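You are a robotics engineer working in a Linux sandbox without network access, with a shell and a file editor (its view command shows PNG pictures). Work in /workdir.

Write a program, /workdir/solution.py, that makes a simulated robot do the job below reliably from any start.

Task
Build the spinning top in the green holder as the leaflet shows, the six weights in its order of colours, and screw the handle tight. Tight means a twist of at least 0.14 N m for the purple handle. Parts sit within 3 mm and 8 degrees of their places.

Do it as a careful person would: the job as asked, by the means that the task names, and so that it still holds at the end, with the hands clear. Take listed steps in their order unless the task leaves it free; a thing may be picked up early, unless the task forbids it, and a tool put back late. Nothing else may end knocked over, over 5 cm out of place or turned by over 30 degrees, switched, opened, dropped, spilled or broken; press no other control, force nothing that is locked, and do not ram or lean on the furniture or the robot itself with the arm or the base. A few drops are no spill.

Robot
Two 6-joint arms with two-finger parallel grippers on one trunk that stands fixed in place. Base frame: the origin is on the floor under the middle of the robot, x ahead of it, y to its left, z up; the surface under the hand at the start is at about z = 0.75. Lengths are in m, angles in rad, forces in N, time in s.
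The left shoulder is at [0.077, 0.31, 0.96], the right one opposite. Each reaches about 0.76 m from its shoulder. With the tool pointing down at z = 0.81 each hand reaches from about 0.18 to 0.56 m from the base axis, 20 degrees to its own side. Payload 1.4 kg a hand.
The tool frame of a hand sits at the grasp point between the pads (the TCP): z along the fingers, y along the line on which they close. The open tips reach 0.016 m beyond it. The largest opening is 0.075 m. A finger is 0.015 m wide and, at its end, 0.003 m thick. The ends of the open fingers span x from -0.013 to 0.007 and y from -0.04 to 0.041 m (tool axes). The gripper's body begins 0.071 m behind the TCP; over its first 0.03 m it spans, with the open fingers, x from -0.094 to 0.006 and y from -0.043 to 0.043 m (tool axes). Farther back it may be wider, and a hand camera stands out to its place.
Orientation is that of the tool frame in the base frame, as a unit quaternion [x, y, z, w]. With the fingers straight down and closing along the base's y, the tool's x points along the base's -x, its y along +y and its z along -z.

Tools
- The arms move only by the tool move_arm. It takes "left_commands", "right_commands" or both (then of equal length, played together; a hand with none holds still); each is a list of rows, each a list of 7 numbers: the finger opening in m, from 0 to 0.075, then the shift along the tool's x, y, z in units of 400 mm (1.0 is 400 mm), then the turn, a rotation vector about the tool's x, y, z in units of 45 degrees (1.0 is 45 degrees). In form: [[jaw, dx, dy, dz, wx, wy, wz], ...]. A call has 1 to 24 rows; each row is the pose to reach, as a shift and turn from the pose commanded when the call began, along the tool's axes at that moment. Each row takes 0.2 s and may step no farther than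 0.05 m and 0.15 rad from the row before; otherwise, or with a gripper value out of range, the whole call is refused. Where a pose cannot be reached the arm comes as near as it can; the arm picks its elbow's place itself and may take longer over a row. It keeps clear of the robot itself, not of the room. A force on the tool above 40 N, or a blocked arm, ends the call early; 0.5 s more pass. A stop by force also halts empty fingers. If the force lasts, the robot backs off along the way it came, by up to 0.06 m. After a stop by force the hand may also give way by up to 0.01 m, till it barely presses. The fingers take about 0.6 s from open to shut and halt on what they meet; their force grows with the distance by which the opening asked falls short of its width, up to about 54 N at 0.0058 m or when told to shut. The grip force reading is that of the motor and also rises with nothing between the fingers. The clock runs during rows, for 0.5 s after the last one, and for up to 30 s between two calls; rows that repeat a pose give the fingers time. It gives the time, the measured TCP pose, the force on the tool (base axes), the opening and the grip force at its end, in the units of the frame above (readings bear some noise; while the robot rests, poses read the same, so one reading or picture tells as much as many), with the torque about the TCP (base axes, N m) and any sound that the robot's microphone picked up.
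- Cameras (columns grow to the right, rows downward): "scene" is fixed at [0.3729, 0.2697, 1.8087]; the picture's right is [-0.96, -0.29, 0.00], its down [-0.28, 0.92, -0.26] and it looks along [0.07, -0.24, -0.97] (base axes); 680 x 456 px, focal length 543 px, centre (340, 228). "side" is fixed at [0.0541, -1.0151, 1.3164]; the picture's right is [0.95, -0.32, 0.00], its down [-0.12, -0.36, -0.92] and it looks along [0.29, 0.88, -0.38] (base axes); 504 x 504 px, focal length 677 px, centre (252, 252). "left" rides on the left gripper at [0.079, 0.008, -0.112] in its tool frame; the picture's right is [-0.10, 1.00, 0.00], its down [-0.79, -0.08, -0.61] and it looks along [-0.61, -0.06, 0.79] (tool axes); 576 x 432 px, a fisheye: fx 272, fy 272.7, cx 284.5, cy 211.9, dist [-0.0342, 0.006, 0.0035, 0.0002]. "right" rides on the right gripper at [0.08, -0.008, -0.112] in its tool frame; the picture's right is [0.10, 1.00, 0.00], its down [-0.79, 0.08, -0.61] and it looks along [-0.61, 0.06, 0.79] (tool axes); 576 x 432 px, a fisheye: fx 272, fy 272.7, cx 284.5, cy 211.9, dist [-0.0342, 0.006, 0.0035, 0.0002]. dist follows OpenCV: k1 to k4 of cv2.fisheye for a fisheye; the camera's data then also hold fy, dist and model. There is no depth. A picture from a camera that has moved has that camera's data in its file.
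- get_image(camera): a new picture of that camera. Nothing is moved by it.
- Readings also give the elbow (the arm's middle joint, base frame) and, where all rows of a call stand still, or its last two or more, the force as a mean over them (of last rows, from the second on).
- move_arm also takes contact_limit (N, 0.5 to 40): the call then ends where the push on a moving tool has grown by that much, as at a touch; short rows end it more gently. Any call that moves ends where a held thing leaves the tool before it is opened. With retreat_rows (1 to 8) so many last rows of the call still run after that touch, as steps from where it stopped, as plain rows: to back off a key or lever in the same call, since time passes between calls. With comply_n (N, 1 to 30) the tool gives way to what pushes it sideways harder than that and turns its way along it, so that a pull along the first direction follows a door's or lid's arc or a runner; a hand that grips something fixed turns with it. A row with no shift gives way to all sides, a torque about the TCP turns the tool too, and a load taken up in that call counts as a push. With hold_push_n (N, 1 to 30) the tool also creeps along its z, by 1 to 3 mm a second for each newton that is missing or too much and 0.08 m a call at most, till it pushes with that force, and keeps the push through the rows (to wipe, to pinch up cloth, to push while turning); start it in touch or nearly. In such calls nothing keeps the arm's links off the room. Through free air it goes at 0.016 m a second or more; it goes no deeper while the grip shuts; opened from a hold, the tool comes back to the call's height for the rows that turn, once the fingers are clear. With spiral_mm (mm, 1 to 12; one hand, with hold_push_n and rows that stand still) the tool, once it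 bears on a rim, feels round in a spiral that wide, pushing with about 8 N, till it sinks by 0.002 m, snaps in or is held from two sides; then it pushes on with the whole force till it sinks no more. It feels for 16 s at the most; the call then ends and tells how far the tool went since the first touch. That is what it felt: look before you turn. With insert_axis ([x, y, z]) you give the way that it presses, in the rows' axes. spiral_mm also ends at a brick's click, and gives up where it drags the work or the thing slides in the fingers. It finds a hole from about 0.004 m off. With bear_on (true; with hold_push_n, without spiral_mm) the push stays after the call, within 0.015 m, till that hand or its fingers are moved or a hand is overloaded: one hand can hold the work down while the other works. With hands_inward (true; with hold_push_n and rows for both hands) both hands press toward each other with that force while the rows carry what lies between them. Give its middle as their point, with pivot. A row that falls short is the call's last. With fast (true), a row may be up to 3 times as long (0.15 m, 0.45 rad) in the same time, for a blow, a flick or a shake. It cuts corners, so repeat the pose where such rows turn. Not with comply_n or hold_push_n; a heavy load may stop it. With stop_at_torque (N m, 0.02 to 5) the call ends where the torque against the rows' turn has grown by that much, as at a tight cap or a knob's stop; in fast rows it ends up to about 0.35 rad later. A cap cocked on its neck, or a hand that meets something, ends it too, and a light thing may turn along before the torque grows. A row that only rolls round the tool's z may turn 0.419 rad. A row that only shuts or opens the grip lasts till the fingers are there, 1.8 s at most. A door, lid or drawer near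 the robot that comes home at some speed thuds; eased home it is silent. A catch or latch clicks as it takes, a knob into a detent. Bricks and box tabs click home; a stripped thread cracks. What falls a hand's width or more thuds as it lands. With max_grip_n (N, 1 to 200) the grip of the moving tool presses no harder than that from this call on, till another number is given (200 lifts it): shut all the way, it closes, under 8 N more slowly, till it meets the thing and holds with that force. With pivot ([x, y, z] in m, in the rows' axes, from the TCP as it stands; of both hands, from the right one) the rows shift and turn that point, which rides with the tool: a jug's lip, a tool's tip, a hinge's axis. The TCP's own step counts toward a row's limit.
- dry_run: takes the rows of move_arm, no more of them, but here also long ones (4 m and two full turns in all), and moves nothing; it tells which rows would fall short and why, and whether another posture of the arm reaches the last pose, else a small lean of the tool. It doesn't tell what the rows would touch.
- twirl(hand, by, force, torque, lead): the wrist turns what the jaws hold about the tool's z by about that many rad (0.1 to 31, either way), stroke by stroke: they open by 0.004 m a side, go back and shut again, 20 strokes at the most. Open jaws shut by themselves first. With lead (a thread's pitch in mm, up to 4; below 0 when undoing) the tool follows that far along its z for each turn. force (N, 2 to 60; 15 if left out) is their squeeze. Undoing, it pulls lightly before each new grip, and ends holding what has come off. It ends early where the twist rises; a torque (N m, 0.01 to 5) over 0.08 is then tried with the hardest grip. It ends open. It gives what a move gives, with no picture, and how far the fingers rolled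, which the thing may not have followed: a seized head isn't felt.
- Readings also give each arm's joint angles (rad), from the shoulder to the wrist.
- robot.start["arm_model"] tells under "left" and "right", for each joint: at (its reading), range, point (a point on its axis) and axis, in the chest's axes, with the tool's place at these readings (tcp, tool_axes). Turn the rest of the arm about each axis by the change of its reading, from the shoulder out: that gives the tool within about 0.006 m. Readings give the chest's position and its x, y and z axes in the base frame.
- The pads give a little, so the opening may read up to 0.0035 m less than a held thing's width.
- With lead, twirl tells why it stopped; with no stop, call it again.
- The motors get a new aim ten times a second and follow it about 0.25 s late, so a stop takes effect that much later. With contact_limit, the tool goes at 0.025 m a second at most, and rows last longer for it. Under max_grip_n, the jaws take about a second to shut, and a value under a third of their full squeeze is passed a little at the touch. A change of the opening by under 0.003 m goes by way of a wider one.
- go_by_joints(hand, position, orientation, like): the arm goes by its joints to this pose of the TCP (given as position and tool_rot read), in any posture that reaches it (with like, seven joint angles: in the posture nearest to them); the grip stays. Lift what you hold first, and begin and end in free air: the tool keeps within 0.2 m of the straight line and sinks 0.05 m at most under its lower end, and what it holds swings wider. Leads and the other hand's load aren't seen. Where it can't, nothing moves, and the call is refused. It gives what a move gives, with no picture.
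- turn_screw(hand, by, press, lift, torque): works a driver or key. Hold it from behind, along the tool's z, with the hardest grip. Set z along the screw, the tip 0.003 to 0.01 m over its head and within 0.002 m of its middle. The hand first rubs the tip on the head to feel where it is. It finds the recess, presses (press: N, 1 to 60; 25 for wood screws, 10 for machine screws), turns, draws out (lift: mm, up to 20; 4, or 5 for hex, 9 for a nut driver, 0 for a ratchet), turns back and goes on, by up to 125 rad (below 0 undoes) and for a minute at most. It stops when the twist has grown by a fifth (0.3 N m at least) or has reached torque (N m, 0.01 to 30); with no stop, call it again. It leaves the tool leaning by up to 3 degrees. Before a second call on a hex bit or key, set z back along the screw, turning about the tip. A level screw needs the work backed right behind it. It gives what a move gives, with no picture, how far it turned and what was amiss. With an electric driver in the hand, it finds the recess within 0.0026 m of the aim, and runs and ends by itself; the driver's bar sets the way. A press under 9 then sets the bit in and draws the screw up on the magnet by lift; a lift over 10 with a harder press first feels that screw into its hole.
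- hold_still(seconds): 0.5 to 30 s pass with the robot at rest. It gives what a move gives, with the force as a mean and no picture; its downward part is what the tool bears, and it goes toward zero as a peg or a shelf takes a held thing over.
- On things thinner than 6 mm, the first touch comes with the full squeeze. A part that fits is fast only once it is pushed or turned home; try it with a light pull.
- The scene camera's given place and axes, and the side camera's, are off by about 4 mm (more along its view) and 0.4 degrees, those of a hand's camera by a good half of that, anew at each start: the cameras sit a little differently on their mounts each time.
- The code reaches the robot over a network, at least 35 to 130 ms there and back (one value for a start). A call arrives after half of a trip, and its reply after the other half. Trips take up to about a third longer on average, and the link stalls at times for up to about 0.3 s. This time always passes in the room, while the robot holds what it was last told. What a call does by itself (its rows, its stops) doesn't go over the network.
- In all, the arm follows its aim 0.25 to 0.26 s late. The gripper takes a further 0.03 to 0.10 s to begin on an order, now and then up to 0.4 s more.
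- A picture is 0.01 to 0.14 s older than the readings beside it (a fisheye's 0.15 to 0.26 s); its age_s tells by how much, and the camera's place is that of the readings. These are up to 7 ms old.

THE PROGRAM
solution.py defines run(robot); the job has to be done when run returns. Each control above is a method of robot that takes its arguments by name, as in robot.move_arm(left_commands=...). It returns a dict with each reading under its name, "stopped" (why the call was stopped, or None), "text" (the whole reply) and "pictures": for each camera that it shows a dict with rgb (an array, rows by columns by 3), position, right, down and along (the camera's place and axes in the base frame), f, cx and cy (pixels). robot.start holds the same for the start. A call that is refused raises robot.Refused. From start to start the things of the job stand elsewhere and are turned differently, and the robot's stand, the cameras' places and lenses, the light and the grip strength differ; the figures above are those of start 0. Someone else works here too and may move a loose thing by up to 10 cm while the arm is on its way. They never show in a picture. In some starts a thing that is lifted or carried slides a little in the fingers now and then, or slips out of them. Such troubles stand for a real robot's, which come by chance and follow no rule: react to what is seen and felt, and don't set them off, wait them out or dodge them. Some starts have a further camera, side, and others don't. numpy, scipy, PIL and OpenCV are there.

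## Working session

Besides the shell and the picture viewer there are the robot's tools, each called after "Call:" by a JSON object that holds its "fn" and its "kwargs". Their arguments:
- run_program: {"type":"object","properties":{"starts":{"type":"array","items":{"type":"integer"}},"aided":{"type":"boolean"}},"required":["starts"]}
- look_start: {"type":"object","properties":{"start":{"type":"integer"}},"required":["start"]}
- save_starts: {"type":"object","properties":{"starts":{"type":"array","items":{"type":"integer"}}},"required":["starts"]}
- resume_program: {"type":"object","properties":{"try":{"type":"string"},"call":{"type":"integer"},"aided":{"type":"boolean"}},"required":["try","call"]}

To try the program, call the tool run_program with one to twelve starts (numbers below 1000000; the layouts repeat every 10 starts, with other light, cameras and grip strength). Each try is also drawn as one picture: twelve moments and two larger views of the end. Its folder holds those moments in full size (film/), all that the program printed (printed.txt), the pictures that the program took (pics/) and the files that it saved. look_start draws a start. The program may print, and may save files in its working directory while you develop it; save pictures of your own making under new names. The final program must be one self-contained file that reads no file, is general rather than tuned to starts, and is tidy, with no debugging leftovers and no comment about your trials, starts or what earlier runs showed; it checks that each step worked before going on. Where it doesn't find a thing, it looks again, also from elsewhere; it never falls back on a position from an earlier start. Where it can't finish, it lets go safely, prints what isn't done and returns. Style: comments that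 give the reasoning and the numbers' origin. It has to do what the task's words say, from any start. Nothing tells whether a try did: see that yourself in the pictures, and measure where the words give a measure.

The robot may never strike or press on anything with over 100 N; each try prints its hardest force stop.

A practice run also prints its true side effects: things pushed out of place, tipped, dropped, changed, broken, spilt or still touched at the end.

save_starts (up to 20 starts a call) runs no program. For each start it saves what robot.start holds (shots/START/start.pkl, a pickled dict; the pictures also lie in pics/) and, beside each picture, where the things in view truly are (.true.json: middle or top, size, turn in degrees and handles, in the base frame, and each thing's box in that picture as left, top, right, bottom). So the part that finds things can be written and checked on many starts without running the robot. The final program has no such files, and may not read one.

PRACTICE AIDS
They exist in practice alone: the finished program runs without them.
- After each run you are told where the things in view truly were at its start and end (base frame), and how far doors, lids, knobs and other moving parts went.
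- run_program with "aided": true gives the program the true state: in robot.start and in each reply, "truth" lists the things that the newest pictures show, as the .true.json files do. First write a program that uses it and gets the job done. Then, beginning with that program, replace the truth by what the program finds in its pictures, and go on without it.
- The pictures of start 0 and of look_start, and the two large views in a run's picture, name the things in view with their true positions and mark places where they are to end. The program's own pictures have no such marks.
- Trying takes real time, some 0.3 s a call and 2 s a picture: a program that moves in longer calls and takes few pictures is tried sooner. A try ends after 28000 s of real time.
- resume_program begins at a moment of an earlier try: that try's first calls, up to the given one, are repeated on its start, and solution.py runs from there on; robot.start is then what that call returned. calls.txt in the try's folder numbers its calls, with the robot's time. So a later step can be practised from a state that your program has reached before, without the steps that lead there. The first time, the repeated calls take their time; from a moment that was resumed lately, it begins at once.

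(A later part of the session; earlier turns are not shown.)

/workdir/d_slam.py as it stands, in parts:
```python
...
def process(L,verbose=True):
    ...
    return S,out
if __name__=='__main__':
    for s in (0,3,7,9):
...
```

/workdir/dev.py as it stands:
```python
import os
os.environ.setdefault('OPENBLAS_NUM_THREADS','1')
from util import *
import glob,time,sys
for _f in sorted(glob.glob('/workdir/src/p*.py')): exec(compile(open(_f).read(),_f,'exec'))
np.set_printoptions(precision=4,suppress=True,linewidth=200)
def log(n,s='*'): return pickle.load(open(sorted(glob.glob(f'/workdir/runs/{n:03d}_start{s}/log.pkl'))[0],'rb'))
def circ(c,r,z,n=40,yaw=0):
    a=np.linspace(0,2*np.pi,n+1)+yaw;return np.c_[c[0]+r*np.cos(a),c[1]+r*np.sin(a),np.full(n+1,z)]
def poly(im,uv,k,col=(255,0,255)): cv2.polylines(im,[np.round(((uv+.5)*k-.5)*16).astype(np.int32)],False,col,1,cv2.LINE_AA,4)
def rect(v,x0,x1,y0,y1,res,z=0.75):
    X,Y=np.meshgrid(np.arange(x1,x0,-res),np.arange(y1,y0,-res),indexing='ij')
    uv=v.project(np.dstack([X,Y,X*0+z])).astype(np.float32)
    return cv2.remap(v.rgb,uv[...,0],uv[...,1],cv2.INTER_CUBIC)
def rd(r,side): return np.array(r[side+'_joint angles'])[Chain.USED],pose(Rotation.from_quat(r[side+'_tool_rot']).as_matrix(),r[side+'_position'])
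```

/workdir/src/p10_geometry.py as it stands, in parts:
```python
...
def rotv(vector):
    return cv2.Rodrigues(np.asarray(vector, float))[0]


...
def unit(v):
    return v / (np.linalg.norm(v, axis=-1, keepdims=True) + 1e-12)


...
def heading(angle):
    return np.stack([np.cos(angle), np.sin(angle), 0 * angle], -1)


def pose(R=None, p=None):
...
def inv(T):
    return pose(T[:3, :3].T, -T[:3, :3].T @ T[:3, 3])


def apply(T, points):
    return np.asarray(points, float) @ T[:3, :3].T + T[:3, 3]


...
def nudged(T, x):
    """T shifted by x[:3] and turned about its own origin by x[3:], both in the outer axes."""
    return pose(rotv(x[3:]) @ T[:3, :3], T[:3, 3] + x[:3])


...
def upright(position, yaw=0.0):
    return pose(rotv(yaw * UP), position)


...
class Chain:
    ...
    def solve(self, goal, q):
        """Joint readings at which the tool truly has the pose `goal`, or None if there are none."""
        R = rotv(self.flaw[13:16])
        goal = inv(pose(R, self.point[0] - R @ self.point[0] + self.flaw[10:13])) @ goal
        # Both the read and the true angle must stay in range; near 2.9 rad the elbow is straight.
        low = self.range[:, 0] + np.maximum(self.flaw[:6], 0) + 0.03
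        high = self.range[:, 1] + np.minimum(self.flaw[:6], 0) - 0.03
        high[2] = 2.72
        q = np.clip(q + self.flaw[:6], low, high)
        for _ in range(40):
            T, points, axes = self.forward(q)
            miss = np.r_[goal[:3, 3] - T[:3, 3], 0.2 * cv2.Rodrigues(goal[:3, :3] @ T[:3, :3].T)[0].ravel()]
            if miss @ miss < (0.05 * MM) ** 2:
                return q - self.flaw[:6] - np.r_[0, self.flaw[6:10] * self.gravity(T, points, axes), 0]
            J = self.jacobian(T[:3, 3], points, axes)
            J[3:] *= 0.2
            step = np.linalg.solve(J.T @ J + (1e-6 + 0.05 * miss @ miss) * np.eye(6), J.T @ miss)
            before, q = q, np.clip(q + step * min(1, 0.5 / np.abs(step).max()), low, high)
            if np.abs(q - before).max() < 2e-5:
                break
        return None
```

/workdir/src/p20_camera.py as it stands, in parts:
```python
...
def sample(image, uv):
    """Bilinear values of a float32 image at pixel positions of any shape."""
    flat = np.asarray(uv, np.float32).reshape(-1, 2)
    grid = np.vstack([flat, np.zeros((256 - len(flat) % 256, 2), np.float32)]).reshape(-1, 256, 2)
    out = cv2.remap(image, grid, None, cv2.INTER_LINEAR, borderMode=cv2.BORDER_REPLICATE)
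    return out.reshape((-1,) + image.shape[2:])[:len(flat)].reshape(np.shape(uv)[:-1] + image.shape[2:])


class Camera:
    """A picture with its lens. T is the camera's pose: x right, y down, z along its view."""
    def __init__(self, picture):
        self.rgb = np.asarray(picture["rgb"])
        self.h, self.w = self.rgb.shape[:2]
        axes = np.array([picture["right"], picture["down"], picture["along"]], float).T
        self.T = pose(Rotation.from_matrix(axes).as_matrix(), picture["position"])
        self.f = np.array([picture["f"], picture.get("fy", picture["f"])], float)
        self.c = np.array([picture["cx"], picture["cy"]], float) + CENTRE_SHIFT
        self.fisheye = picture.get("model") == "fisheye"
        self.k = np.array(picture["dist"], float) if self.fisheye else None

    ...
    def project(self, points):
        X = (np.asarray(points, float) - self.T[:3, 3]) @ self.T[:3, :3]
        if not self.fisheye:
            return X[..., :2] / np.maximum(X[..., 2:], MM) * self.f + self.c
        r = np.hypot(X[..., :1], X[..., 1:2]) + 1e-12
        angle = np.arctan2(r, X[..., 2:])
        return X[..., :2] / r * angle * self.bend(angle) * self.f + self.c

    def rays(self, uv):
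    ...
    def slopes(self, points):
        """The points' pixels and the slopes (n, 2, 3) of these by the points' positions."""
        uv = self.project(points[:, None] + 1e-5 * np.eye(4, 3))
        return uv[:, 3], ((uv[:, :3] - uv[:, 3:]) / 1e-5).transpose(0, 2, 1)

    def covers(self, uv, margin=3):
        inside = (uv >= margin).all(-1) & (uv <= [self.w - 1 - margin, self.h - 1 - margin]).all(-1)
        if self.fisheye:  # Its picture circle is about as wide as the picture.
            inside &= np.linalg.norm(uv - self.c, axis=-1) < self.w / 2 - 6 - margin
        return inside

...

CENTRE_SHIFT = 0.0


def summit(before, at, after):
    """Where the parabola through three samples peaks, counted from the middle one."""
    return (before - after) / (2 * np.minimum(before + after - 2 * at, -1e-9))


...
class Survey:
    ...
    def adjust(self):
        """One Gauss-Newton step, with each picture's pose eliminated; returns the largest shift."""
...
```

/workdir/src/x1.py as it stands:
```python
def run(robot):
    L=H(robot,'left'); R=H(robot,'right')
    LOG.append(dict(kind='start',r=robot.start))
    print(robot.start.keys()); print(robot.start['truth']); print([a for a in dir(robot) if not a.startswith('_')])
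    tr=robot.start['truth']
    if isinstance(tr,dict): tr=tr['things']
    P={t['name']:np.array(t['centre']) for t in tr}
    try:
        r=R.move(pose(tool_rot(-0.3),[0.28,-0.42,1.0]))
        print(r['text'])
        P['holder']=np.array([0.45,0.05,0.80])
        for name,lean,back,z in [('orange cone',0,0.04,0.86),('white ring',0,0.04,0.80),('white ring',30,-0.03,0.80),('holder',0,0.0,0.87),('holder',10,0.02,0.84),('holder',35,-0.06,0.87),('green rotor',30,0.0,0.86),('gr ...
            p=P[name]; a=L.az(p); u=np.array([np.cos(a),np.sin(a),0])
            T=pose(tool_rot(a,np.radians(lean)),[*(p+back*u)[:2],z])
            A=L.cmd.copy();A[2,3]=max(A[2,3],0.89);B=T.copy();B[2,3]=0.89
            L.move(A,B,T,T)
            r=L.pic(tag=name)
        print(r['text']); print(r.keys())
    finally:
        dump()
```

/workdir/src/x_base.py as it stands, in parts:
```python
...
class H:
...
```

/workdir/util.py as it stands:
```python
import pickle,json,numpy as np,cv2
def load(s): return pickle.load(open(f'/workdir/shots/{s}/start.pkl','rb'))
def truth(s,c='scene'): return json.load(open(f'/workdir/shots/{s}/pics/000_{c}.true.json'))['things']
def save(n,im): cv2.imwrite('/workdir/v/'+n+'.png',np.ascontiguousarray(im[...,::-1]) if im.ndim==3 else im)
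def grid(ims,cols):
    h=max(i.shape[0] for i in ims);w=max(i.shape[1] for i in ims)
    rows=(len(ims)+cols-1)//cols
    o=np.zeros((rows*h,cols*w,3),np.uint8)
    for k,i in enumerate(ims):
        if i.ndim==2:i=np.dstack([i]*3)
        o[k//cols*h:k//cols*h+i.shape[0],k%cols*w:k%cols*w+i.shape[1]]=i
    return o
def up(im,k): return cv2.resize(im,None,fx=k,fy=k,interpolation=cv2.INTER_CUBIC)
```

```bash
cd /workdir && python3 -c "
from d_slam import *
L=log(4,7);S,out=process(L,False)
for i,(l,sh) in enumerate(out):
    if 33<i<41 or 43<i<47:
        r=l['last'];print(i,len(sh.ids),r['t'],sh.q,(gap(sh.read,l['cmd'])*1000).round(1),l['cmd'][:3,3],r['right_force'],r['stopped'],[x for x in r['text'].split('\n') if not x.startswith(('left','right','chest','t:'))])
save('a',grid([out[i][1].camera.rgb for i in (36,37)],2))
Ls=[log(4,s) for s in (0,7,9)]
for sh in (-0.5,0,0.5):
    dev.CENTRE_SHIFT=sh
    o=[]
    for L in Ls:
        S,_=process(L,False)
        res=np.concatenate([np.linalg.norm(s.uv-s.camera.project(S.places[s.ids]),axis=1)[S.sightings[s.ids]>3] for s in S.shots]);o.append(np.median(res))
    print(sh,o)
"
```

```text
34 20 105.5 [ 0.775  0.62   1.328  1.098  1.531 -0.419] [ 1.2  0.1 -0.2 -1.1 -1.4 -1.2] [ 0.357  -0.0238  0.8973] [5.2, 4.3, 0.3] None []
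35 17 110.2 [0.136 0.236 1.805 1.162 1.429 1.159] [ 1.2 -0.7 -0.9  0.5 -0.   1.2] [ 0.343  -0.1966  0.9285] [3.1, 0.0, -0.1] None []
36 0 114.0 [ 0.29   0.927  0.543  1.319  1.506 -0.194] [  2.9  -0.1   1.3   2.4 -19.3  -6.9] [ 0.5461 -0.1518  0.9607] [-9.6, -3.0, -3.6] None []
37 0 116.1 [0.585 0.613 1.23  1.19  1.567 0.002] [0.3 0.9 2.8 0.9 4.5 1.2] [ 0.3976 -0.0761  0.9213] [4.5, 3.5, 1.4] None []
38 25 117.7 [0.522 0.745 0.993 1.314 1.592 0.281] [ 0.4  1.1  0.6  3.6 -2.8  0.5] [ 0.428  -0.0794  0.9282] [-5.5, -2.2, -1.5] None []
39 22 120.8 [0.401 0.403 1.854 0.93  1.396 1.335] [-0.1 -0.4 -0.6 -1.1  2.6  0.6] [ 0.3364 -0.1048  0.8651] [2.8, 1.7, 0.6] None []
40 13 124.8 [ 0.293  0.782  1.182  0.752  1.405 -0.354] [ 0.5  0.1 -0.6 -2.  -0.1 -1.3] [ 0.5509 -0.1387  0.8739] [4.3, 2.2, 0.9] None []
44 21 134.4 [0.461 0.55  1.499 0.883 1.607 0.173] [ 0.7 -0.2 -1.1  0.3 -0.7 -6.2] [ 0.4267 -0.1162  0.8824] [3.1, 1.6, 0.6] None []
45 0 137.5 [ 0.717  0.991  0.405  1.346  1.272 -0.677] [  8.2   6.9   4.5  30.5 -38.6  -1.3] [0.4397 0.0608 0.9662] [-6.3, -4.1, -2.8] None []
46 23 139.7 [ 0.494  0.782  1.04   1.248  1.522 -0.555] [-0.4 -0.7 -1.2 -5.6  6.3  5. ] [ 0.4535 -0.1046  0.9022] [9.4, 4.6, -0.3] None []
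-0.5 [np.float64(0.12755458188324548), np.float64(0.12084426235942622), np.float64(0.13962551533847428)]
0 [np.float64(0.11798155745682687), np.float64(0.11583631064089908), np.float64(0.13494764289925937)]
0.5 [np.float64(0.1149469880816794), np.float64(0.11528183532676636), np.float64(0.13032735137536364)]
```

View /workdir/v/a.png

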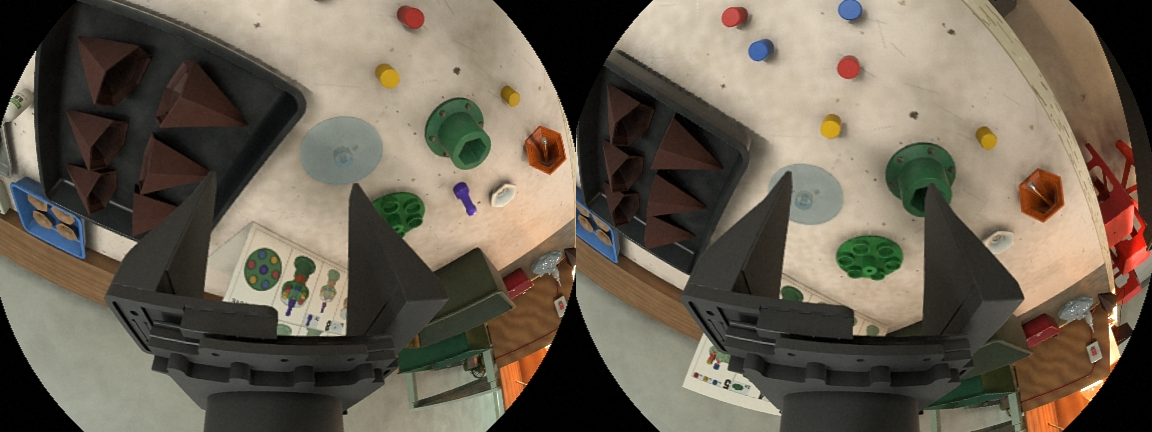

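```bash
cd /workdir && python3 - <<'E'
import re
s=open('src/p10_geometry.py').read()
s=s.replace("near 2.9 rad the elbow is straight","at 0.24 rad the elbow is straight").replace("high[2] = 2.72","low[2] = 0.45")
open('src/p10_geometry.py','w').write(s)
E
python3 -c "
from d_slam import *
for s in (0,3,7,9):
    S,_=process(log(4,s),False)
    for ch in S.chains:
        W=[x for x in S.shots if x.chain is ch]
        def cost():
            S.adjust();S.adjust()
            return np.mean(np.minimum(np.concatenate([np.linalg.norm(s.uv-s.camera.project(S.places[s.ids]),axis=1)[S.sightings[s.ids]>3] for s in W]),.4)**2)
        o=[]
        for attr,d in (('c',[1.5,0]),('c',[0,1.5]),('f',[1.5,1.5])):
            cs=[]
            for k in (-1,1,1):
                for x in W: setattr(x.camera,attr,getattr(x.camera,attr)+k*np.array(d))
                cs.append(cost())
            for x in W: setattr(x.camera,attr,getattr(x.camera,attr)-np.array(d))
            o.append(1.5*summit(*(-np.array(cs))))
        print(s,np.round(o,2),W[0].camera.c,W[0].camera.f,(inv(W[0].read)@W[0].given)[:3,3])
"
```

```text
0 [0.87 0.35 0.09] [284.5 211.9] [272.  272.7] [ 0.0802  0.007  -0.1123]
0 [1.03 0.43 0.19] [284.5 211.9] [272.  272.7] [ 0.0789 -0.0075 -0.1124]
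3 [1.21 0.08 0.41] [284.5 211.9] [272.  272.7] [ 0.0801  0.0085 -0.1125]
3 [1.59 0.63 0.19] [284.5 211.9] [272.  272.7] [ 0.0797 -0.0086 -0.1123]
7 [1.35 0.5  0.07] [284.5 211.9] [272.  272.7] [ 0.0785  0.0087 -0.1121]
7 [0.65 0.42 0.18] [284.5 211.9] [272.  272.7] [ 0.0801 -0.0082 -0.1121]
9 [1.37 0.47 0.09] [284.5 211.9] [272.  272.7] [ 0.0801  0.0083 -0.1122]
9 [0.94 0.49 0.04] [284.5 211.9] [272.  272.7] [ 0.0796 -0.008  -0.1123]
```

```bash
cd /workdir && python3 - <<'E'
s=open('src/p20_camera.py').read()
s=s.replace(" + CENTRE_SHIFT","").replace("CENTRE_SHIFT = 0.0\n\n\n","")
open('src/p20_camera.py','w').write(s)
E
cat >> dev.py <<'E'
def views(s):
    D=pickle.load(open(f'/workdir/ba{s}.pkl','rb'));V=[]
    for d in D[:-1]:
        c=Camera(d['pic']);c.T=d['T'];c.d=d;V.append(c)
    return V,{t['name']:t for t in D[-1]['truth']},D[-1]
def zoom(c,p,half,n=300,ret=False):
    p=np.array(p);z=unit(p-c.T[:3,3]);x=unit(np.cross(z,UP));y=np.cross(z,x)
    a=np.linspace(-half,half,n);X,Y=np.meshgrid(a,a)
    uv=c.project(p+X[...,None]*x+Y[...,None]*y).astype(np.float32)
    im=cv2.remap(c.rgb,uv[...,0],uv[...,1],cv2.INTER_CUBIC)
    def f(P):
        d=P-c.T[:3,3];k=np.linalg.norm(p-c.T[:3,3])/(d@z)
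        return (np.stack([d@x*k,d@y*k],-1)+half)/(2*half)*(n-1)
    return (im,f) if ret else im
E
python3 -c "
from dev import *
ims=[]
D={s:views(s) for s in (0,3,7,9)}
for name,half in (('purple handle',.035),('white ring',.04),('green rotor',.06),('orange cone',.07)):
    C=[]
    for s,(V,T,st) in D.items():
        p=np.array(T[name]['centre'])
        for c in V:
            uv=c.project(p);d=p-c.T[:3,3];r=np.linalg.norm(d)
            if c.fisheye and c.covers(uv,half/r*200) and uv[1]<190: C.append((r,np.degrees(np.arcsin(-d[2]/r)),c,p,s))
    for lo,hi in ((0,28),(28,40),(40,55),(55,90)):
        c=sorted([x for x in C if lo<x[1]<hi and (x[4]!=0)],key=lambda x:x[0]) or C
        ims.append(zoom(c[0][2],c[0][3],half))
save('a',grid(ims,4))
"
```

```text
(no output)
```

View /workdir/v/a.png

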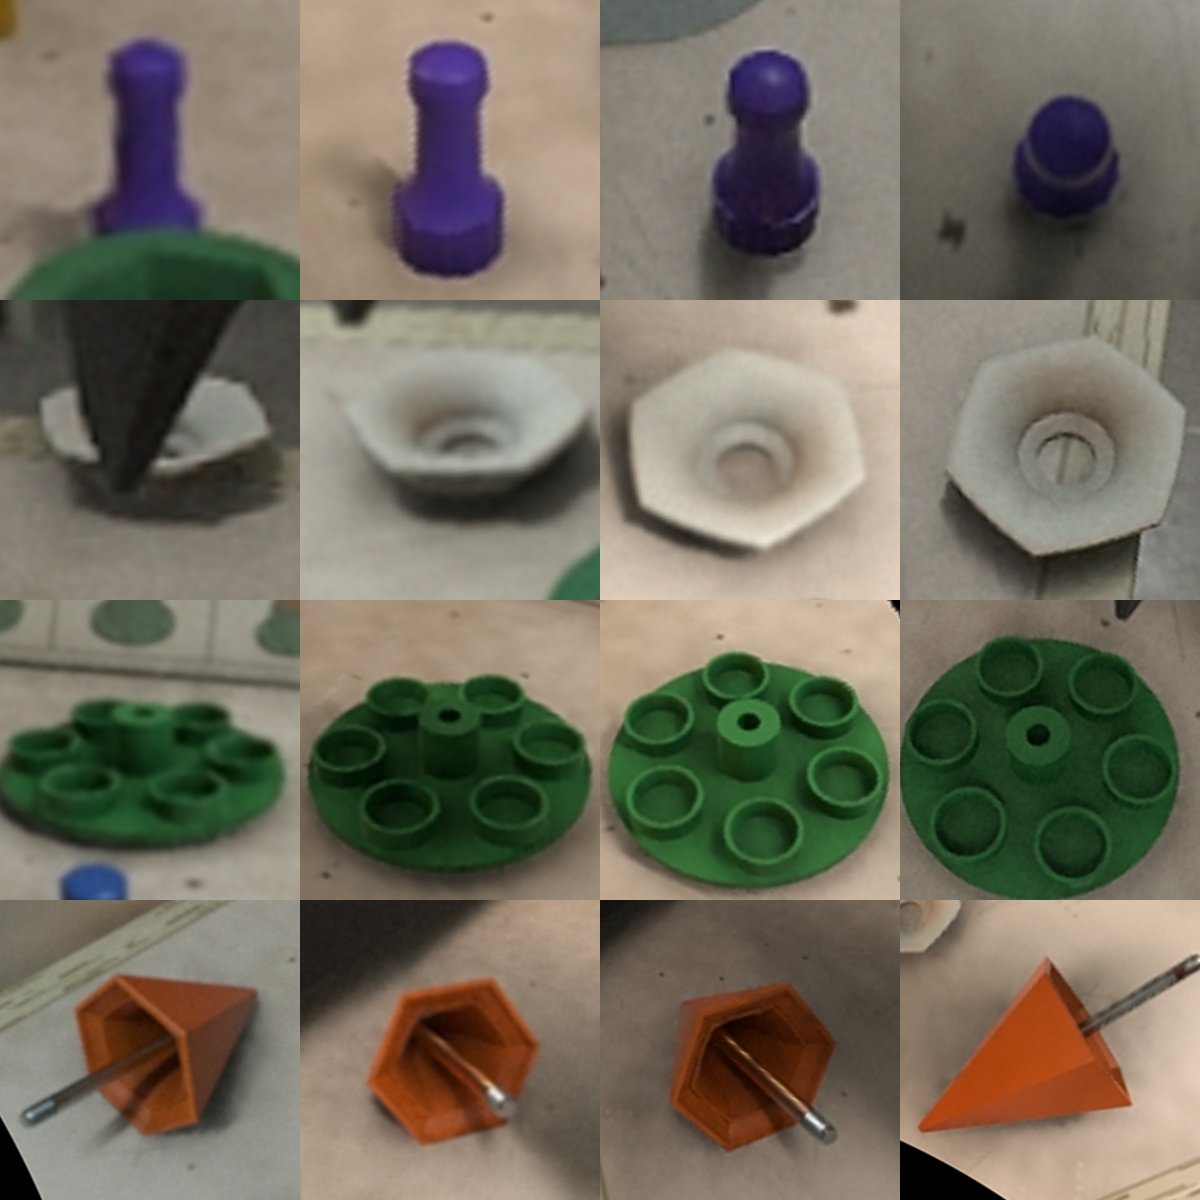

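```bash
cd /workdir && python3 -c "
from dev import *
V,T,st=views(7)
J=[c for c in V if c.d['tag']=='jaw' and c.d['cam']=='right']
ims=[]
for c in (J[0],J[2]):
    print(c.d['width'],(inv(c.d['tool'])@c.T)[:3,3])
    im=(255*(c.rgb[160:400,100:500]/255.)**0.5).astype(np.uint8);im=up(im,3)
    for u in range(100,500,20):cv2.putText(im,str(u),((u-100)*3,10),0,0.35,(0,0,255));[cv2.circle(im,((u-100)*3+1,(v-160)*3+1),1,(0,255,255),-1) for v in range(160,400,20)]
    for v in range(180,400,20):cv2.putText(im,str(v),(0,(v-160)*3),0,0.35,(0,0,255))
    ims.append(im)
save('a',grid(ims,1))
"
```

```text
0.075 [ 0.0789 -0.0078 -0.1106]
0.0251 [ 0.0789 -0.0078 -0.1108]
```

View /workdir/v/a.png

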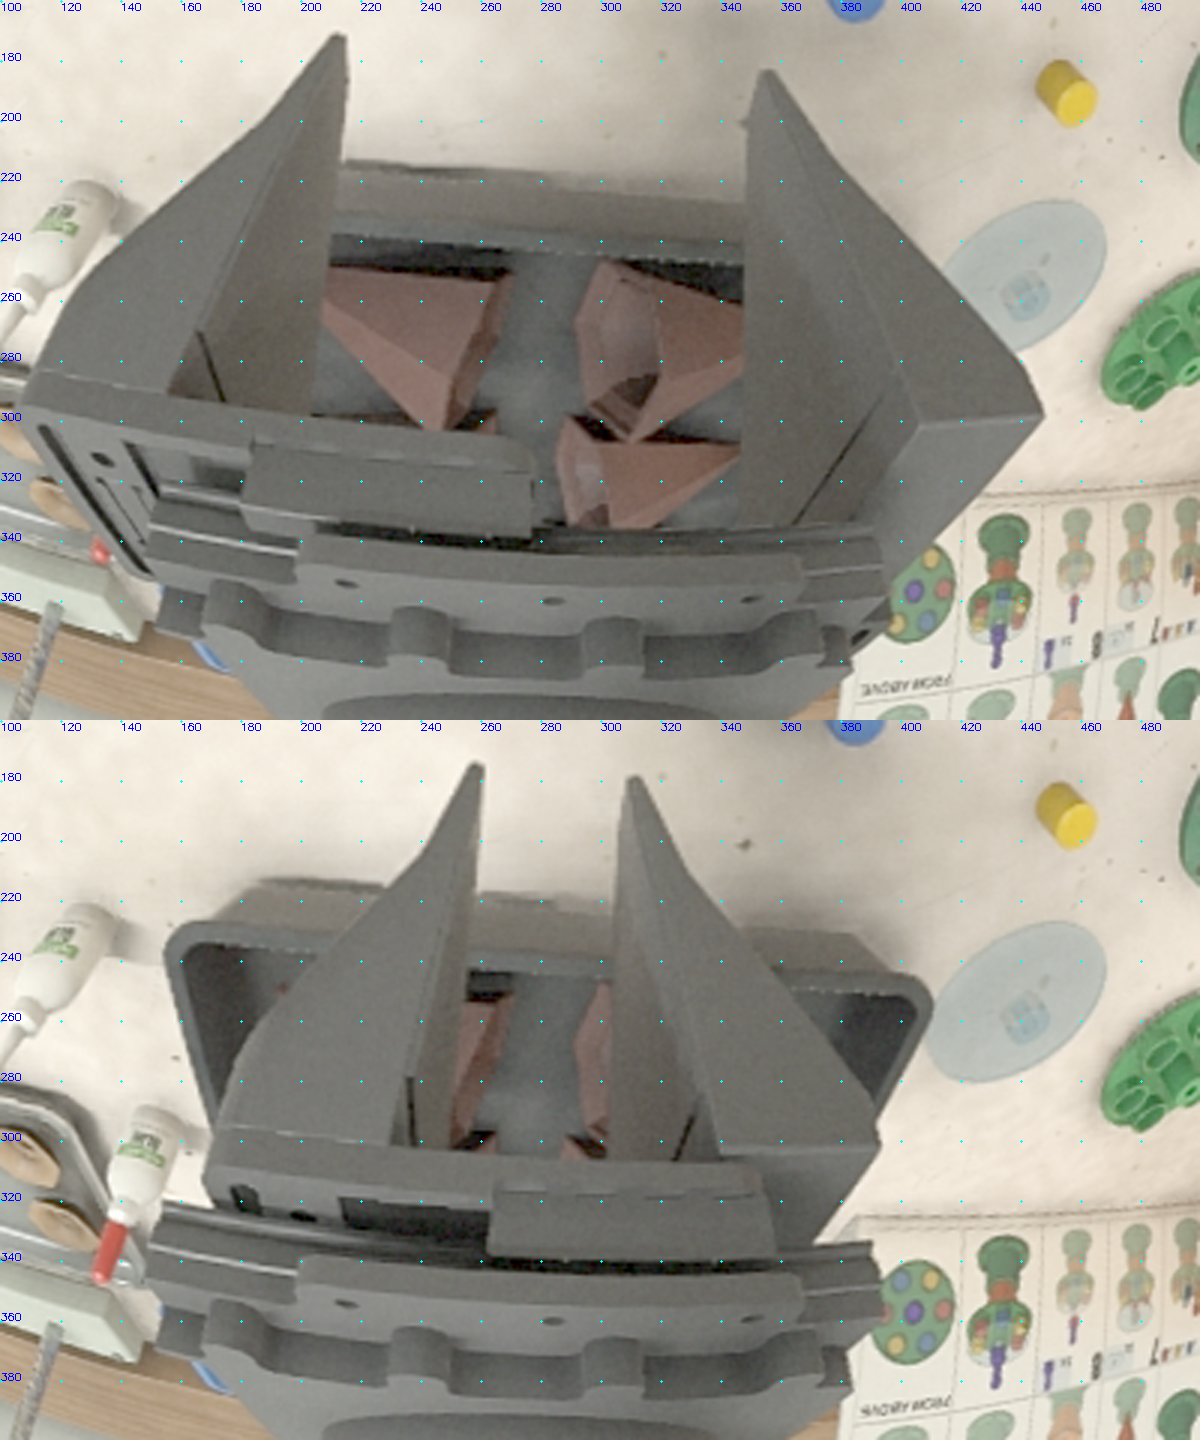

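```bash
cd /workdir && python3 -c "
from dev import *
V,T,st=views(7)
J=[c for c in V if c.d['tag']=='jaw' and c.d['cam']=='right']
c=J[0];c.T=inv(c.d['tool'])@c.T;e=c.T[:3,3]
f=lambda p:c.rays(np.array([100+(p[0]-1)/3,160+(p[1]-1)/3]))
for sg,A,B in ((-1,[(338,35),(262,122),(90,270),(35,372),(20,400)],[(477,43),(420,140),(245,328),(220,405),(202,465)]),(1,[(768,70),(845,175),(1022,368),(1043,413),(918,425)],[(633,56),(690,185),(875,395),(880,425),(722,428)])):
    for a,b in zip(A,B):
        t=np.linalg.lstsq(np.c_[f(a),-f(b)],[0,sg*0.025,0],rcond=None)[0];print(((e+t[0]*f(a))-[0,sg*.0375,0])*1000)
for sg,p in ((-1,(346,38)),(-1,(348,80)),(-1,(345,160)),(-1,(312,410)),(-1,(168,388)),(-1,(300,145)),(1,(760,72)),(1,(748,115)),(1,(747,200)),(1,(740,520)),(1,(918,425)),(1,(800,180))):
    d=f(p);print(p,(e+d*(sg*.0375-e[1])/d[1])*1000)
ims=[]
for s in (1,2):
    st=load(s);c=Camera(st['pictures']['side']);q,Tr=rd(st,'right')
    X,Z=np.meshgrid(np.arange(.14,-.14,-.0005),np.arange(-.27,.04,.0005))
    uv=c.project(apply(Tr,np.dstack([X,X*0-(.0375 if s==1 else 0),Z]))).astype(np.float32)
    im=(255*(cv2.remap(c.rgb,uv[...,0],uv[...,1],cv2.INTER_CUBIC)/255)**.5).astype(np.uint8);im[20::40,::40]=(0,255,255);cv2.circle(im,(280,540),3,(255,0,0));ims.append(im)
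save('a',grid(ims,2))
"
```

```text
[ 6.7378 -1.9054 13.318 ]
[  6.0833  -8.2417 -13.2289]
[  1.9387 -26.0324 -43.885 ]
[  4.4571 -24.9074 -63.5616]
[  4.6318 -25.0749 -68.0125]
[ 7.6928  0.5086 12.3173]
[  8.7992   6.1217 -18.5126]
[  2.6701  28.2121 -51.6433]
[  6.975   24.4031 -62.566 ]
[  5.7905   5.3377 -62.1995]
(346, 38) [  7.2906 -37.5     11.4924]
(348, 80) [ -1.5094 -37.5     11.5517]
(345, 160) [-15.1118 -37.5      5.4067]
(312, 410) [-36.7572 -37.5    -35.3861]
(168, 388) [ 18.3224 -37.5    -71.1763]
(300, 145) [  7.9169 -37.5    -20.4715]
(760, 72) [ 5.6494 37.5    14.787 ]
(748, 115) [-4.1289 37.5    14.8603]
(747, 200) [-14.6817  37.5      2.273 ]
(740, 520) [-47.4898  37.5    -46.6489]
(918, 425) [ 13.4879  37.5    -67.3013]
(800, 180) [  5.6122  37.5    -16.5132]
```

View /workdir/v/a.png

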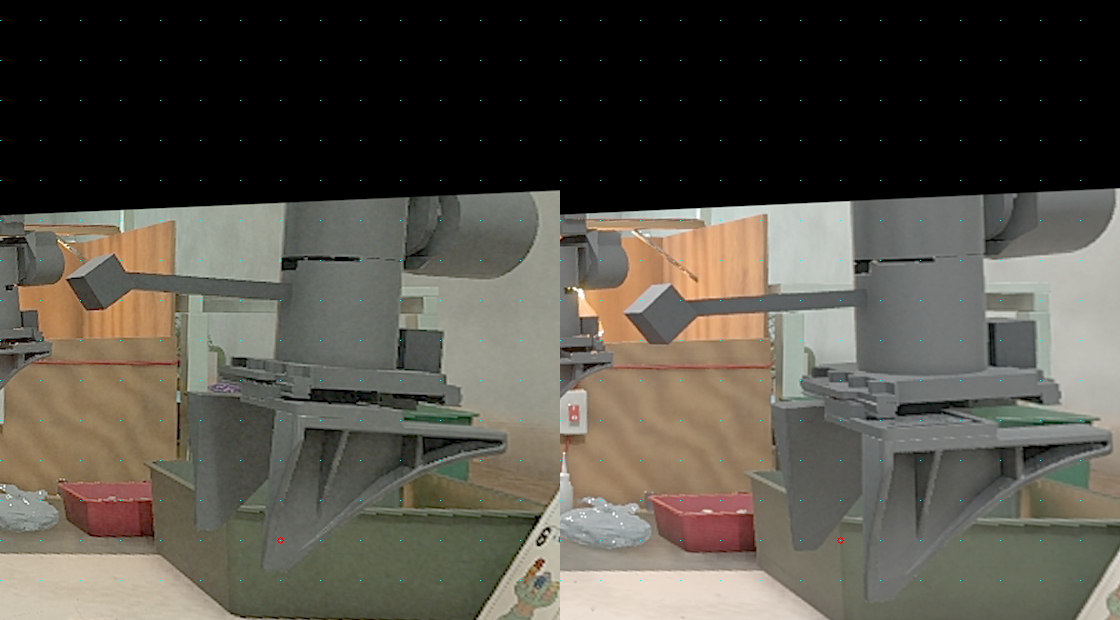

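```bash
cd /workdir
cat > src/p30_shapes.py <<'E'
# ---------------------------------------------------------------- the parts' shapes

class Piece:
    """A round or six-sided tube, given by its outer and inner (height, radius) profiles in mm."""

    def __init__(self, outer, inner=None, six=(False, False), centre=(0, 0, 0), rims=None):
        self.walls = [(np.array(p, float) * MM, s) for p, s in zip((outer, inner), six) if p is not None]
        self.centre = np.array(centre, float) * MM
        self.rims = rims  # The heights (mm) at which the profiles have sharp edges; None for all.
        self.fixed = self.fixed_edges()

    def contains(self, points, grow=0.0):
        outer = self.walls[0][0]
        p = points - self.centre
        found = ((p[..., 2] > outer[0, 0] - grow) & (p[..., 2] < outer[-1, 0] + grow)
                 & (p[..., 0] ** 2 + p[..., 1] ** 2 < (outer[:, 1].max() + grow) ** 2))
        x, y, z = np.abs(p[found][:, 0]), np.abs(p[found][:, 1]), p[found][:, 2]
        inside = np.ones(len(z), bool)
        for (profile, six), side in zip(self.walls, (1, -1)):
            r = np.maximum(x + y / np.sqrt(3), y * 2 / np.sqrt(3)) if six else np.hypot(x, y)
            inside &= side * (np.interp(z, *profile.T) - r) > -grow
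        found[found] = inside
        return found

    @staticmethod
    def line(a, b):
        n = max(1, int(np.linalg.norm(b - a) / (1.5 * MM)))
        return np.c_[a + (np.arange(n)[:, None] + 0.5) / n * (b - a), np.tile(unit(b - a), (n, 1))]

    def fixed_edges(self):
        edges = [np.zeros((0, 6))]
        for profile, six in self.walls:
            corners = heading(np.arange(7) * 60 * DEG)[:, None] * profile[:, 1:] + profile[:, :1] * UP
            for i, (z, r) in enumerate(profile):
                if six and i:
                    edges += [self.line(*corners[k, i - 1:i + 1]) for k in range(6)]
                if r < 2.5 * MM or not (self.rims is None or np.isclose(z / MM, self.rims).any()):
                    continue
                if six:
                    edges += [self.line(*corners[k:k + 2, i]) for k in range(6)]
                else:
                    a = np.linspace(0, 2 * np.pi, 12 * int(np.sqrt(r / MM) + 0.7), endpoint=False)
                    edges.append(np.c_[r * heading(a) + z * UP, heading(a + np.pi / 2)])
        return np.vstack(edges)

    def edges(self, eye):
        """Rows of a point and a direction on its sharp edges and on its outline as seen from `eye`."""
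        edges, eye = [self.fixed], eye - self.centre
        profile, six = self.walls[0]
        for (z0, r0), (z1, r1) in zip(profile, [] if six else profile[1:]):
            cosine = (r0 + (r1 - r0) / (z1 - z0) * (eye[2] - z0)) / np.hypot(*eye[:2])
            for side in (1, -1) if abs(cosine) < 0.9 else ():
                out = heading(np.arctan2(eye[1], eye[0]) + side * np.arccos(cosine))
                edges.append(self.line(r0 * out + z0 * UP, r1 * out + z1 * UP))
        return np.vstack(edges) + np.r_[self.centre, 0, 0, 0]


class Shape:
    """A part, standing as it does in the top, with its origin in the middle of its foot."""

    def __init__(self, pieces, period=None):
        self.pieces, self.period = pieces, period  # period: the turn after which it looks the same
        outer = np.vstack([piece.walls[0][0] for piece in pieces])
        self.height, self.radius = outer.max(0)
        self.middle = self.height / 2 * UP
        self.reach = np.hypot(self.radius, self.height / 2)

    def contains(self, points, grow=0.0):
        return np.any([piece.contains(points, grow) for piece in self.pieces], 0)

    def hides(self, points, eye, grow):
        """Whether it lies between each point and the eye, all in its own frame."""
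        hidden = np.zeros(len(points), bool)
        toward = unit(eye - points)
        nearest = np.maximum(((self.middle - points) * toward).sum(1), 0)
        near = np.linalg.norm(points + nearest[:, None] * toward - self.middle, axis=1) < self.reach + 3 * MM
        steps = np.arange(0.8 * MM, 2 * self.reach, 1.2 * MM + 2 * max(grow, 0))
        far = np.maximum(nearest[near, None] - self.reach, 0) + steps
        hidden[near] = self.contains(points[near, None] + far[..., None] * toward[near, None], grow).any(1)
        return hidden

    def edges(self, eye):
        edges = np.vstack([piece.edges(eye) for piece in self.pieces])
        return edges[~self.hides(edges[:, :3], eye, -0.15 * MM)]


E
cat > d_dims.py <<'E'
from dev import *
M={
'weight':(dict(r=11,h=22),lambda d:Shape([Piece([(0,d['r']),(d['h'],d['r'])])])),
'green rotor':(dict(R=56.5,z0=4,z1=8,c=40,ro=14.5,ri=12.5,zc=16,rh=12,hole=4.7,h=33),lambda d:Shape([Piece([(d['z0'],d['R']),(d['z1'],d['R'])]),Piece([(d['z1'],d['rh']),(d['h'],d['rh'])],[(d['z1'],d['hole']),(d['h'],d['hole'])])]+[Piece([(d['z1'],d['ro']),(d['zc'],d['ro'])],[(d['z1'],d['ri']),(d['zc'],d['ri'])],centre=d['c']*heading(k*60*DEG)) for k in range(6)])),
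'clear cover':(dict(R=54,z1=2,rh=11,hole=6,h=16),lambda d:Shape([Piece([(0,d['R']),(d['z1'],d['R'])],rims=[d['z1']]),Piece([(d['z1'],d['rh']),(d['h'],d['rh'])],[(d['z1'],d['hole']),(d['h'],d['hole'])])])),
'white ring':(dict(R=33.5,h=16,r0=27,z1=13,hole=8,zf=3,rf=13),lambda d:Shape([Piece([(0,d['r0']),(d['z1'],d['R']),(d['h'],d['R'])],[(0,d['hole']),(d['zf'],d['hole']),(d['zf']+.01,d['rf']),(d['h']-.01,28)],six=(True,False),rims=[0,d['z1'],d['h'],d['zf'],d['zf']+.01])])),
'purple handle':(dict(R=13,z1=12,z2=17,rn=7.6,z3=43,z4=46,rk=9.2,z5=52,rt=4),lambda d:Shape([Piece([(0,d['R']),(d['z1'],d['R']),(d['z2'],d['rn']),(d['z3'],d['rn']),(d['z4'],d['rk']),(d['z5'],d['rk']),(56,d['rt'])],rims=[0,d['z1'],d['z5']])])),
'orange cone':(dict(r0=1.5,R=41,h=99,ri=37,rr=4,top=156),lambda d:Shape([Piece([(0,d['r0']),(d['h'],d['R'])],[(d['h']-10,d['ri']-4),(d['h'],d['ri'])],six=(True,True),rims=[d['h']]),Piece([(60,d['rr']),(d['top'],d['rr'])],rims=[d['top']])])),
'holder':(dict(R=44,z1=6,r=27,h=52,ri=22),lambda d:Shape([Piece([(0,d['R']),(d['z1'],d['R'])]),Piece([(d['z1'],d['r']),(d['h'],d['r'])],[(d['h']-30,d['ri']-12),(d['h'],d['ri'])],six=(False,True),rims=[d['z1'],d['h']])]))}
def feat(c):
    if not hasattr(c,'F'):
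        x=cv2.GaussianBlur(c.rgb.astype(np.float32),(0,0),.6);m=x.mean(2,keepdims=True);c.F=m*.6+(x-m)*1.5
    return c.F
def meas(c,P,t,R):
    uv,D=c.slopes(P);d=unit((D@t[...,None])[...,0]);n=np.c_[-d[:,1],d[:,0]]
    s=np.arange(-R-1,R+1.01,.5);pr=sum(sample(feat(c),uv[:,None]+s[:,None]*n[:,None]+k*d[:,None]) for k in(-1,0,1))/3
    g=np.linalg.norm(pr[:,2:]-pr[:,:-2],axis=2);s=s[2:-2];pk=(g[:,1:-1]>=g[:,2:])&(g[:,1:-1]>g[:,:-2])
    sc=pk*g[:,1:-1]*np.exp(-s**2/(R*R));i=sc.argmax(1);k=np.arange(len(i))
    off=s[i]+.5*summit(g[k,i],g[k,i+1],g[k,i+2]).clip(-1,1)
    ok=(sc[k,i]>2)&c.covers(uv,6)&((uv[:,1]<170)|(np.abs(uv[:,0]-284)<55)&(uv[:,1]<290))
    return uv,n,D,off,ok
def run(name,starts):
    d,f=M[name];d=dict(d);keys=list(d);I=[]
    for s in starts:
        V,T,st=views(s);V=[c for c in V if c.fisheye and c.d['tag']!='jaw']
        if name=='holder':
            L=[upright([*HOLD[s][:2],.75],HOLD[s][2]*DEG)]
        elif name=='orange cone':
            t=T[name];R=rotv(UP*t['yaw']*DEG)@rotv([71*DEG,0,0]);L=[pose(R,t['centre']-R[:,2]*0.078)]
        else: L=[upright([*t['centre'][:2],.75],t['yaw']*DEG+YAW.get(name,0)) for t in st['truth'] if name in t['name']]
        for X in L:
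            p=apply(X,f(d).middle)
            I.append([s,X,[c for c in V if np.linalg.norm(c.T[:3,3]-p)<.3 and c.covers(c.project(p))],X.copy()])
    for it,R in enumerate((7,5,4,3,2,2,2,1.5,1.5)):
        sh=f(d);n=len(keys);H=np.eye(n+3*len(I))*1e-1;g=np.zeros(len(H));rs=[]
        if it<2:H[:n,:n]+=np.eye(n)*300
        alt=[f({**d,k:d[k]+1e-4}) for k in keys]
        for j,(s,X,V,_) in enumerate(I):
            for c in V:
                eye=apply(inv(X),c.T[:3,3]);E=np.vstack([p.edges(eye) for p in sh.pieces]);vis=~sh.hides(E[:,:3],eye,-.15*MM)
                dE=[np.vstack([p.edges(eye) for p in a.pieces]) for a in alt]
                dE=np.stack([(e[vis,:3]-E[vis,:3])/1e-4 if len(e)==len(E) else 0*E[vis,:3] for e in dE],-1);E=E[vis];P=apply(X,E[:,:3])
                uv,nn,D,off,ok=meas(c,P,E[:,3:]@X[:3,:3].T,R);G=np.einsum('ni,nij->nj',nn,D)
                A=np.zeros((len(P),len(H)));A[:,:n]=np.einsum('nj,njk->nk',G@X[:3,:3],dE);A[:,n+3*j:n+3*j+2]=G[:,:2]*MM;A[:,n+3*j+2]=np.cross(P-X[:3,3],G)[:,2]*DEG*(name not in('weight','purple handle','clear cover'))
                w=ok/(1+(off/(R*.3))**2);H+=A.T@(A*w[:,None]);g+=A.T@(w*off);rs+=list(off[ok])
        x=np.linalg.solve(H,g)*1.3
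        for k,v in zip(keys,x):d[k]+=np.clip(v,-1,1)
        for j,i in enumerate(I):y=x[n+3*j:];i[1]=nudged(i[1],np.r_[y[:2]*MM,0,0,0,y[2]*DEG])
    print(name,{k:round(float(v),2) for k,v in d.items()},'med',np.median(np.abs(rs)).round(2))
    print('   ',[(s,(gap(X,X0)*[1e3,1e3,0,0,0,57.3])[[0,1,5]].round(1).tolist()) for s,X,V,X0 in I][:6])
    ims=[];sh=f(d)
    for s,X,V,_ in I[-2:]:
        p=apply(X,sh.middle);V=sorted([c for c in V if 30<c.project(p)[1]<170] or V,key=lambda c:np.linalg.norm(c.T[:3,3]-p))
        for c in V[:1]:
            im,pr=zoom(c,p,sh.reach*1.05,340,True)
            for u in pr(apply(X,sh.edges(apply(inv(X),c.T[:3,3]))[:,:3])): cv2.circle(im,tuple(np.round(u).astype(int)),1,(255,0,255),-1)
            ims.append(im)
    return ims
YAW={'green rotor':0}
HOLD={0:(.45,.06,0),7:(.45,.06,0),3:(.417,.078,45),9:(.452,.042,45)}
if __name__=='__main__':
    ims=[]
    for s in (0,3,7,9):
        V,T,st=views(s);c=[c for c in V if not c.fisheye][0];h=HOLD[s]
        im=rect(c,h[0]-.06,h[0]+.06,h[1]-.06,h[1]+.06,.0005,.802);poly(im,(120-(circ(h,.022,0,6,h[2]*DEG)[:,1::-1]-h[1::-1])/.0005),1);ims.append(im)
        h=T['green rotor']['centre'];im=rect(c,h[0]-.06,h[0]+.06,h[1]-.06,h[1]+.06,.0005,.766);poly(im,(120-(circ(h,.04,0,6,T['green rotor']['yaw']*DEG)[:,1::-1]-h[1::-1])/.0005),1);ims.append(im)
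    save('a',grid(ims,4))
E
python3 d_dims.py
```

```text
(no output)
```

View /workdir/v/a.png

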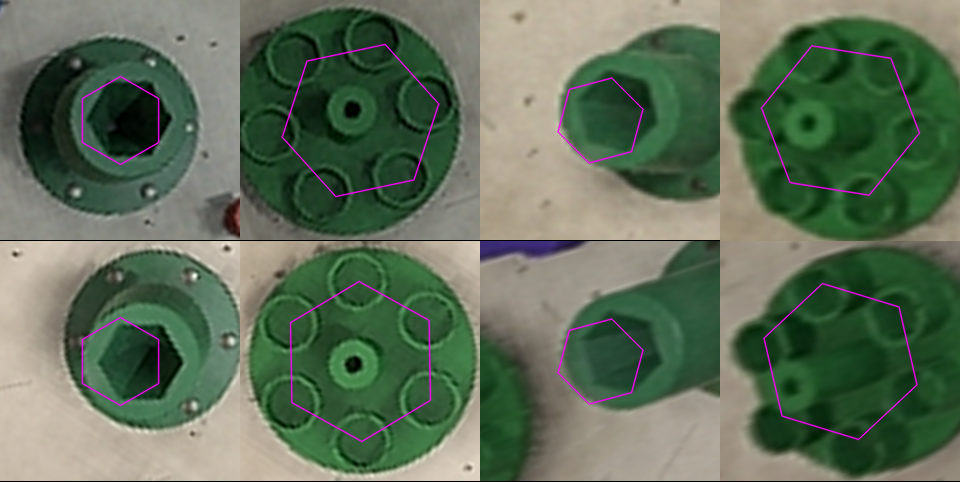

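```bash
cd /workdir && python3 -c "
from d_dims import *
HOLD.update({0:(.451,.055,30),7:(.45,.05,30),3:(.421,.077,15),9:(.456,.036,15)})
ims=[]
for n in M: ims+=run(n,(0,3,7,9) if n!='weight' else (7,))[-2 if n not in('weight','holder') else -1:]
save('a',grid(ims,4))
"
```

```text
weight {'r': 10.66, 'h': 20.69} med 0.21
    [(7, [0.1, 0.0, 0.0]), (7, [0.3, -0.2, 0.0]), (7, [0.2, -0.6, 0.0]), (7, [0.5, -0.1, 0.0]), (7, [-0.7, 0.0, 0.0]), (7, [0.5, -0.4, 0.0])]
green rotor {'R': 57.47, 'z0': 6.27, 'z1': 8.83, 'c': 40.42, 'ro': 13.53, 'ri': 13.56, 'zc': 16.86, 'rh': 11.93, 'hole': 4.26, 'h': 32.94} med 0.56
    [(0, [0.6, 3.2, -0.5]), (3, [-4.1, -0.0, -0.0]), (7, [0.3, 0.8, 0.4]), (9, [-3.7, -2.2, 0.0])]
clear cover {'R': 54.37, 'z1': 2.91, 'rh': 11.91, 'hole': 4.4, 'h': 16.11} med 0.24
    [(0, [0.3, 6.0, 0.0]), (3, [-2.5, 0.1, 0.0]), (7, [0.1, 0.5, 0.0]), (9, [-2.0, -3.3, 0.0])]
white ring {'R': 33.49, 'h': 14.97, 'r0': 27.0, 'z1': 15.03, 'hole': 8.34, 'zf': 3.6, 'rf': 12.99} med 0.4
    [(0, [0.4, 5.8, 0.2]), (3, [-1.7, -1.4, 0.0]), (7, [-1.0, 0.1, -0.2]), (9, [-3.0, -3.7, 0.1])]
purple handle {'R': 13.13, 'z1': 13.58, 'z2': 19.89, 'rn': 7.61, 'z3': 41.88, 'z4': 45.04, 'rk': 8.48, 'z5': 52.73, 'rt': 4.13} med 0.24
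    [(0, [0.6, 6.2, 0.0]), (3, [-3.8, -1.9, 0.0]), (7, [-0.6, 0.0, 0.0]), (9, [-2.5, -3.0, 0.0])]
orange cone {'r0': 2.74, 'R': 40.49, 'h': 98.37, 'ri': 38.24, 'rr': 3.54, 'top': 154.86} med 0.35
    [(0, [1.2, 6.0, -0.1]), (3, [-2.6, -3.3, 0.6]), (7, [-0.6, -0.5, 0.2]), (9, [-3.6, -4.8, 0.2])]
holder {'R': 46.4, 'z1': 5.88, 'r': 29.4, 'h': 52.05, 'ri': 21.38} med 0.38
    [(0, [-0.4, 0.9, -0.5]), (3, [1.3, -4.4, -1.8]), (7, [-0.2, -0.0, 0.3]), (9, [0.6, -4.3, 0.1])]
```

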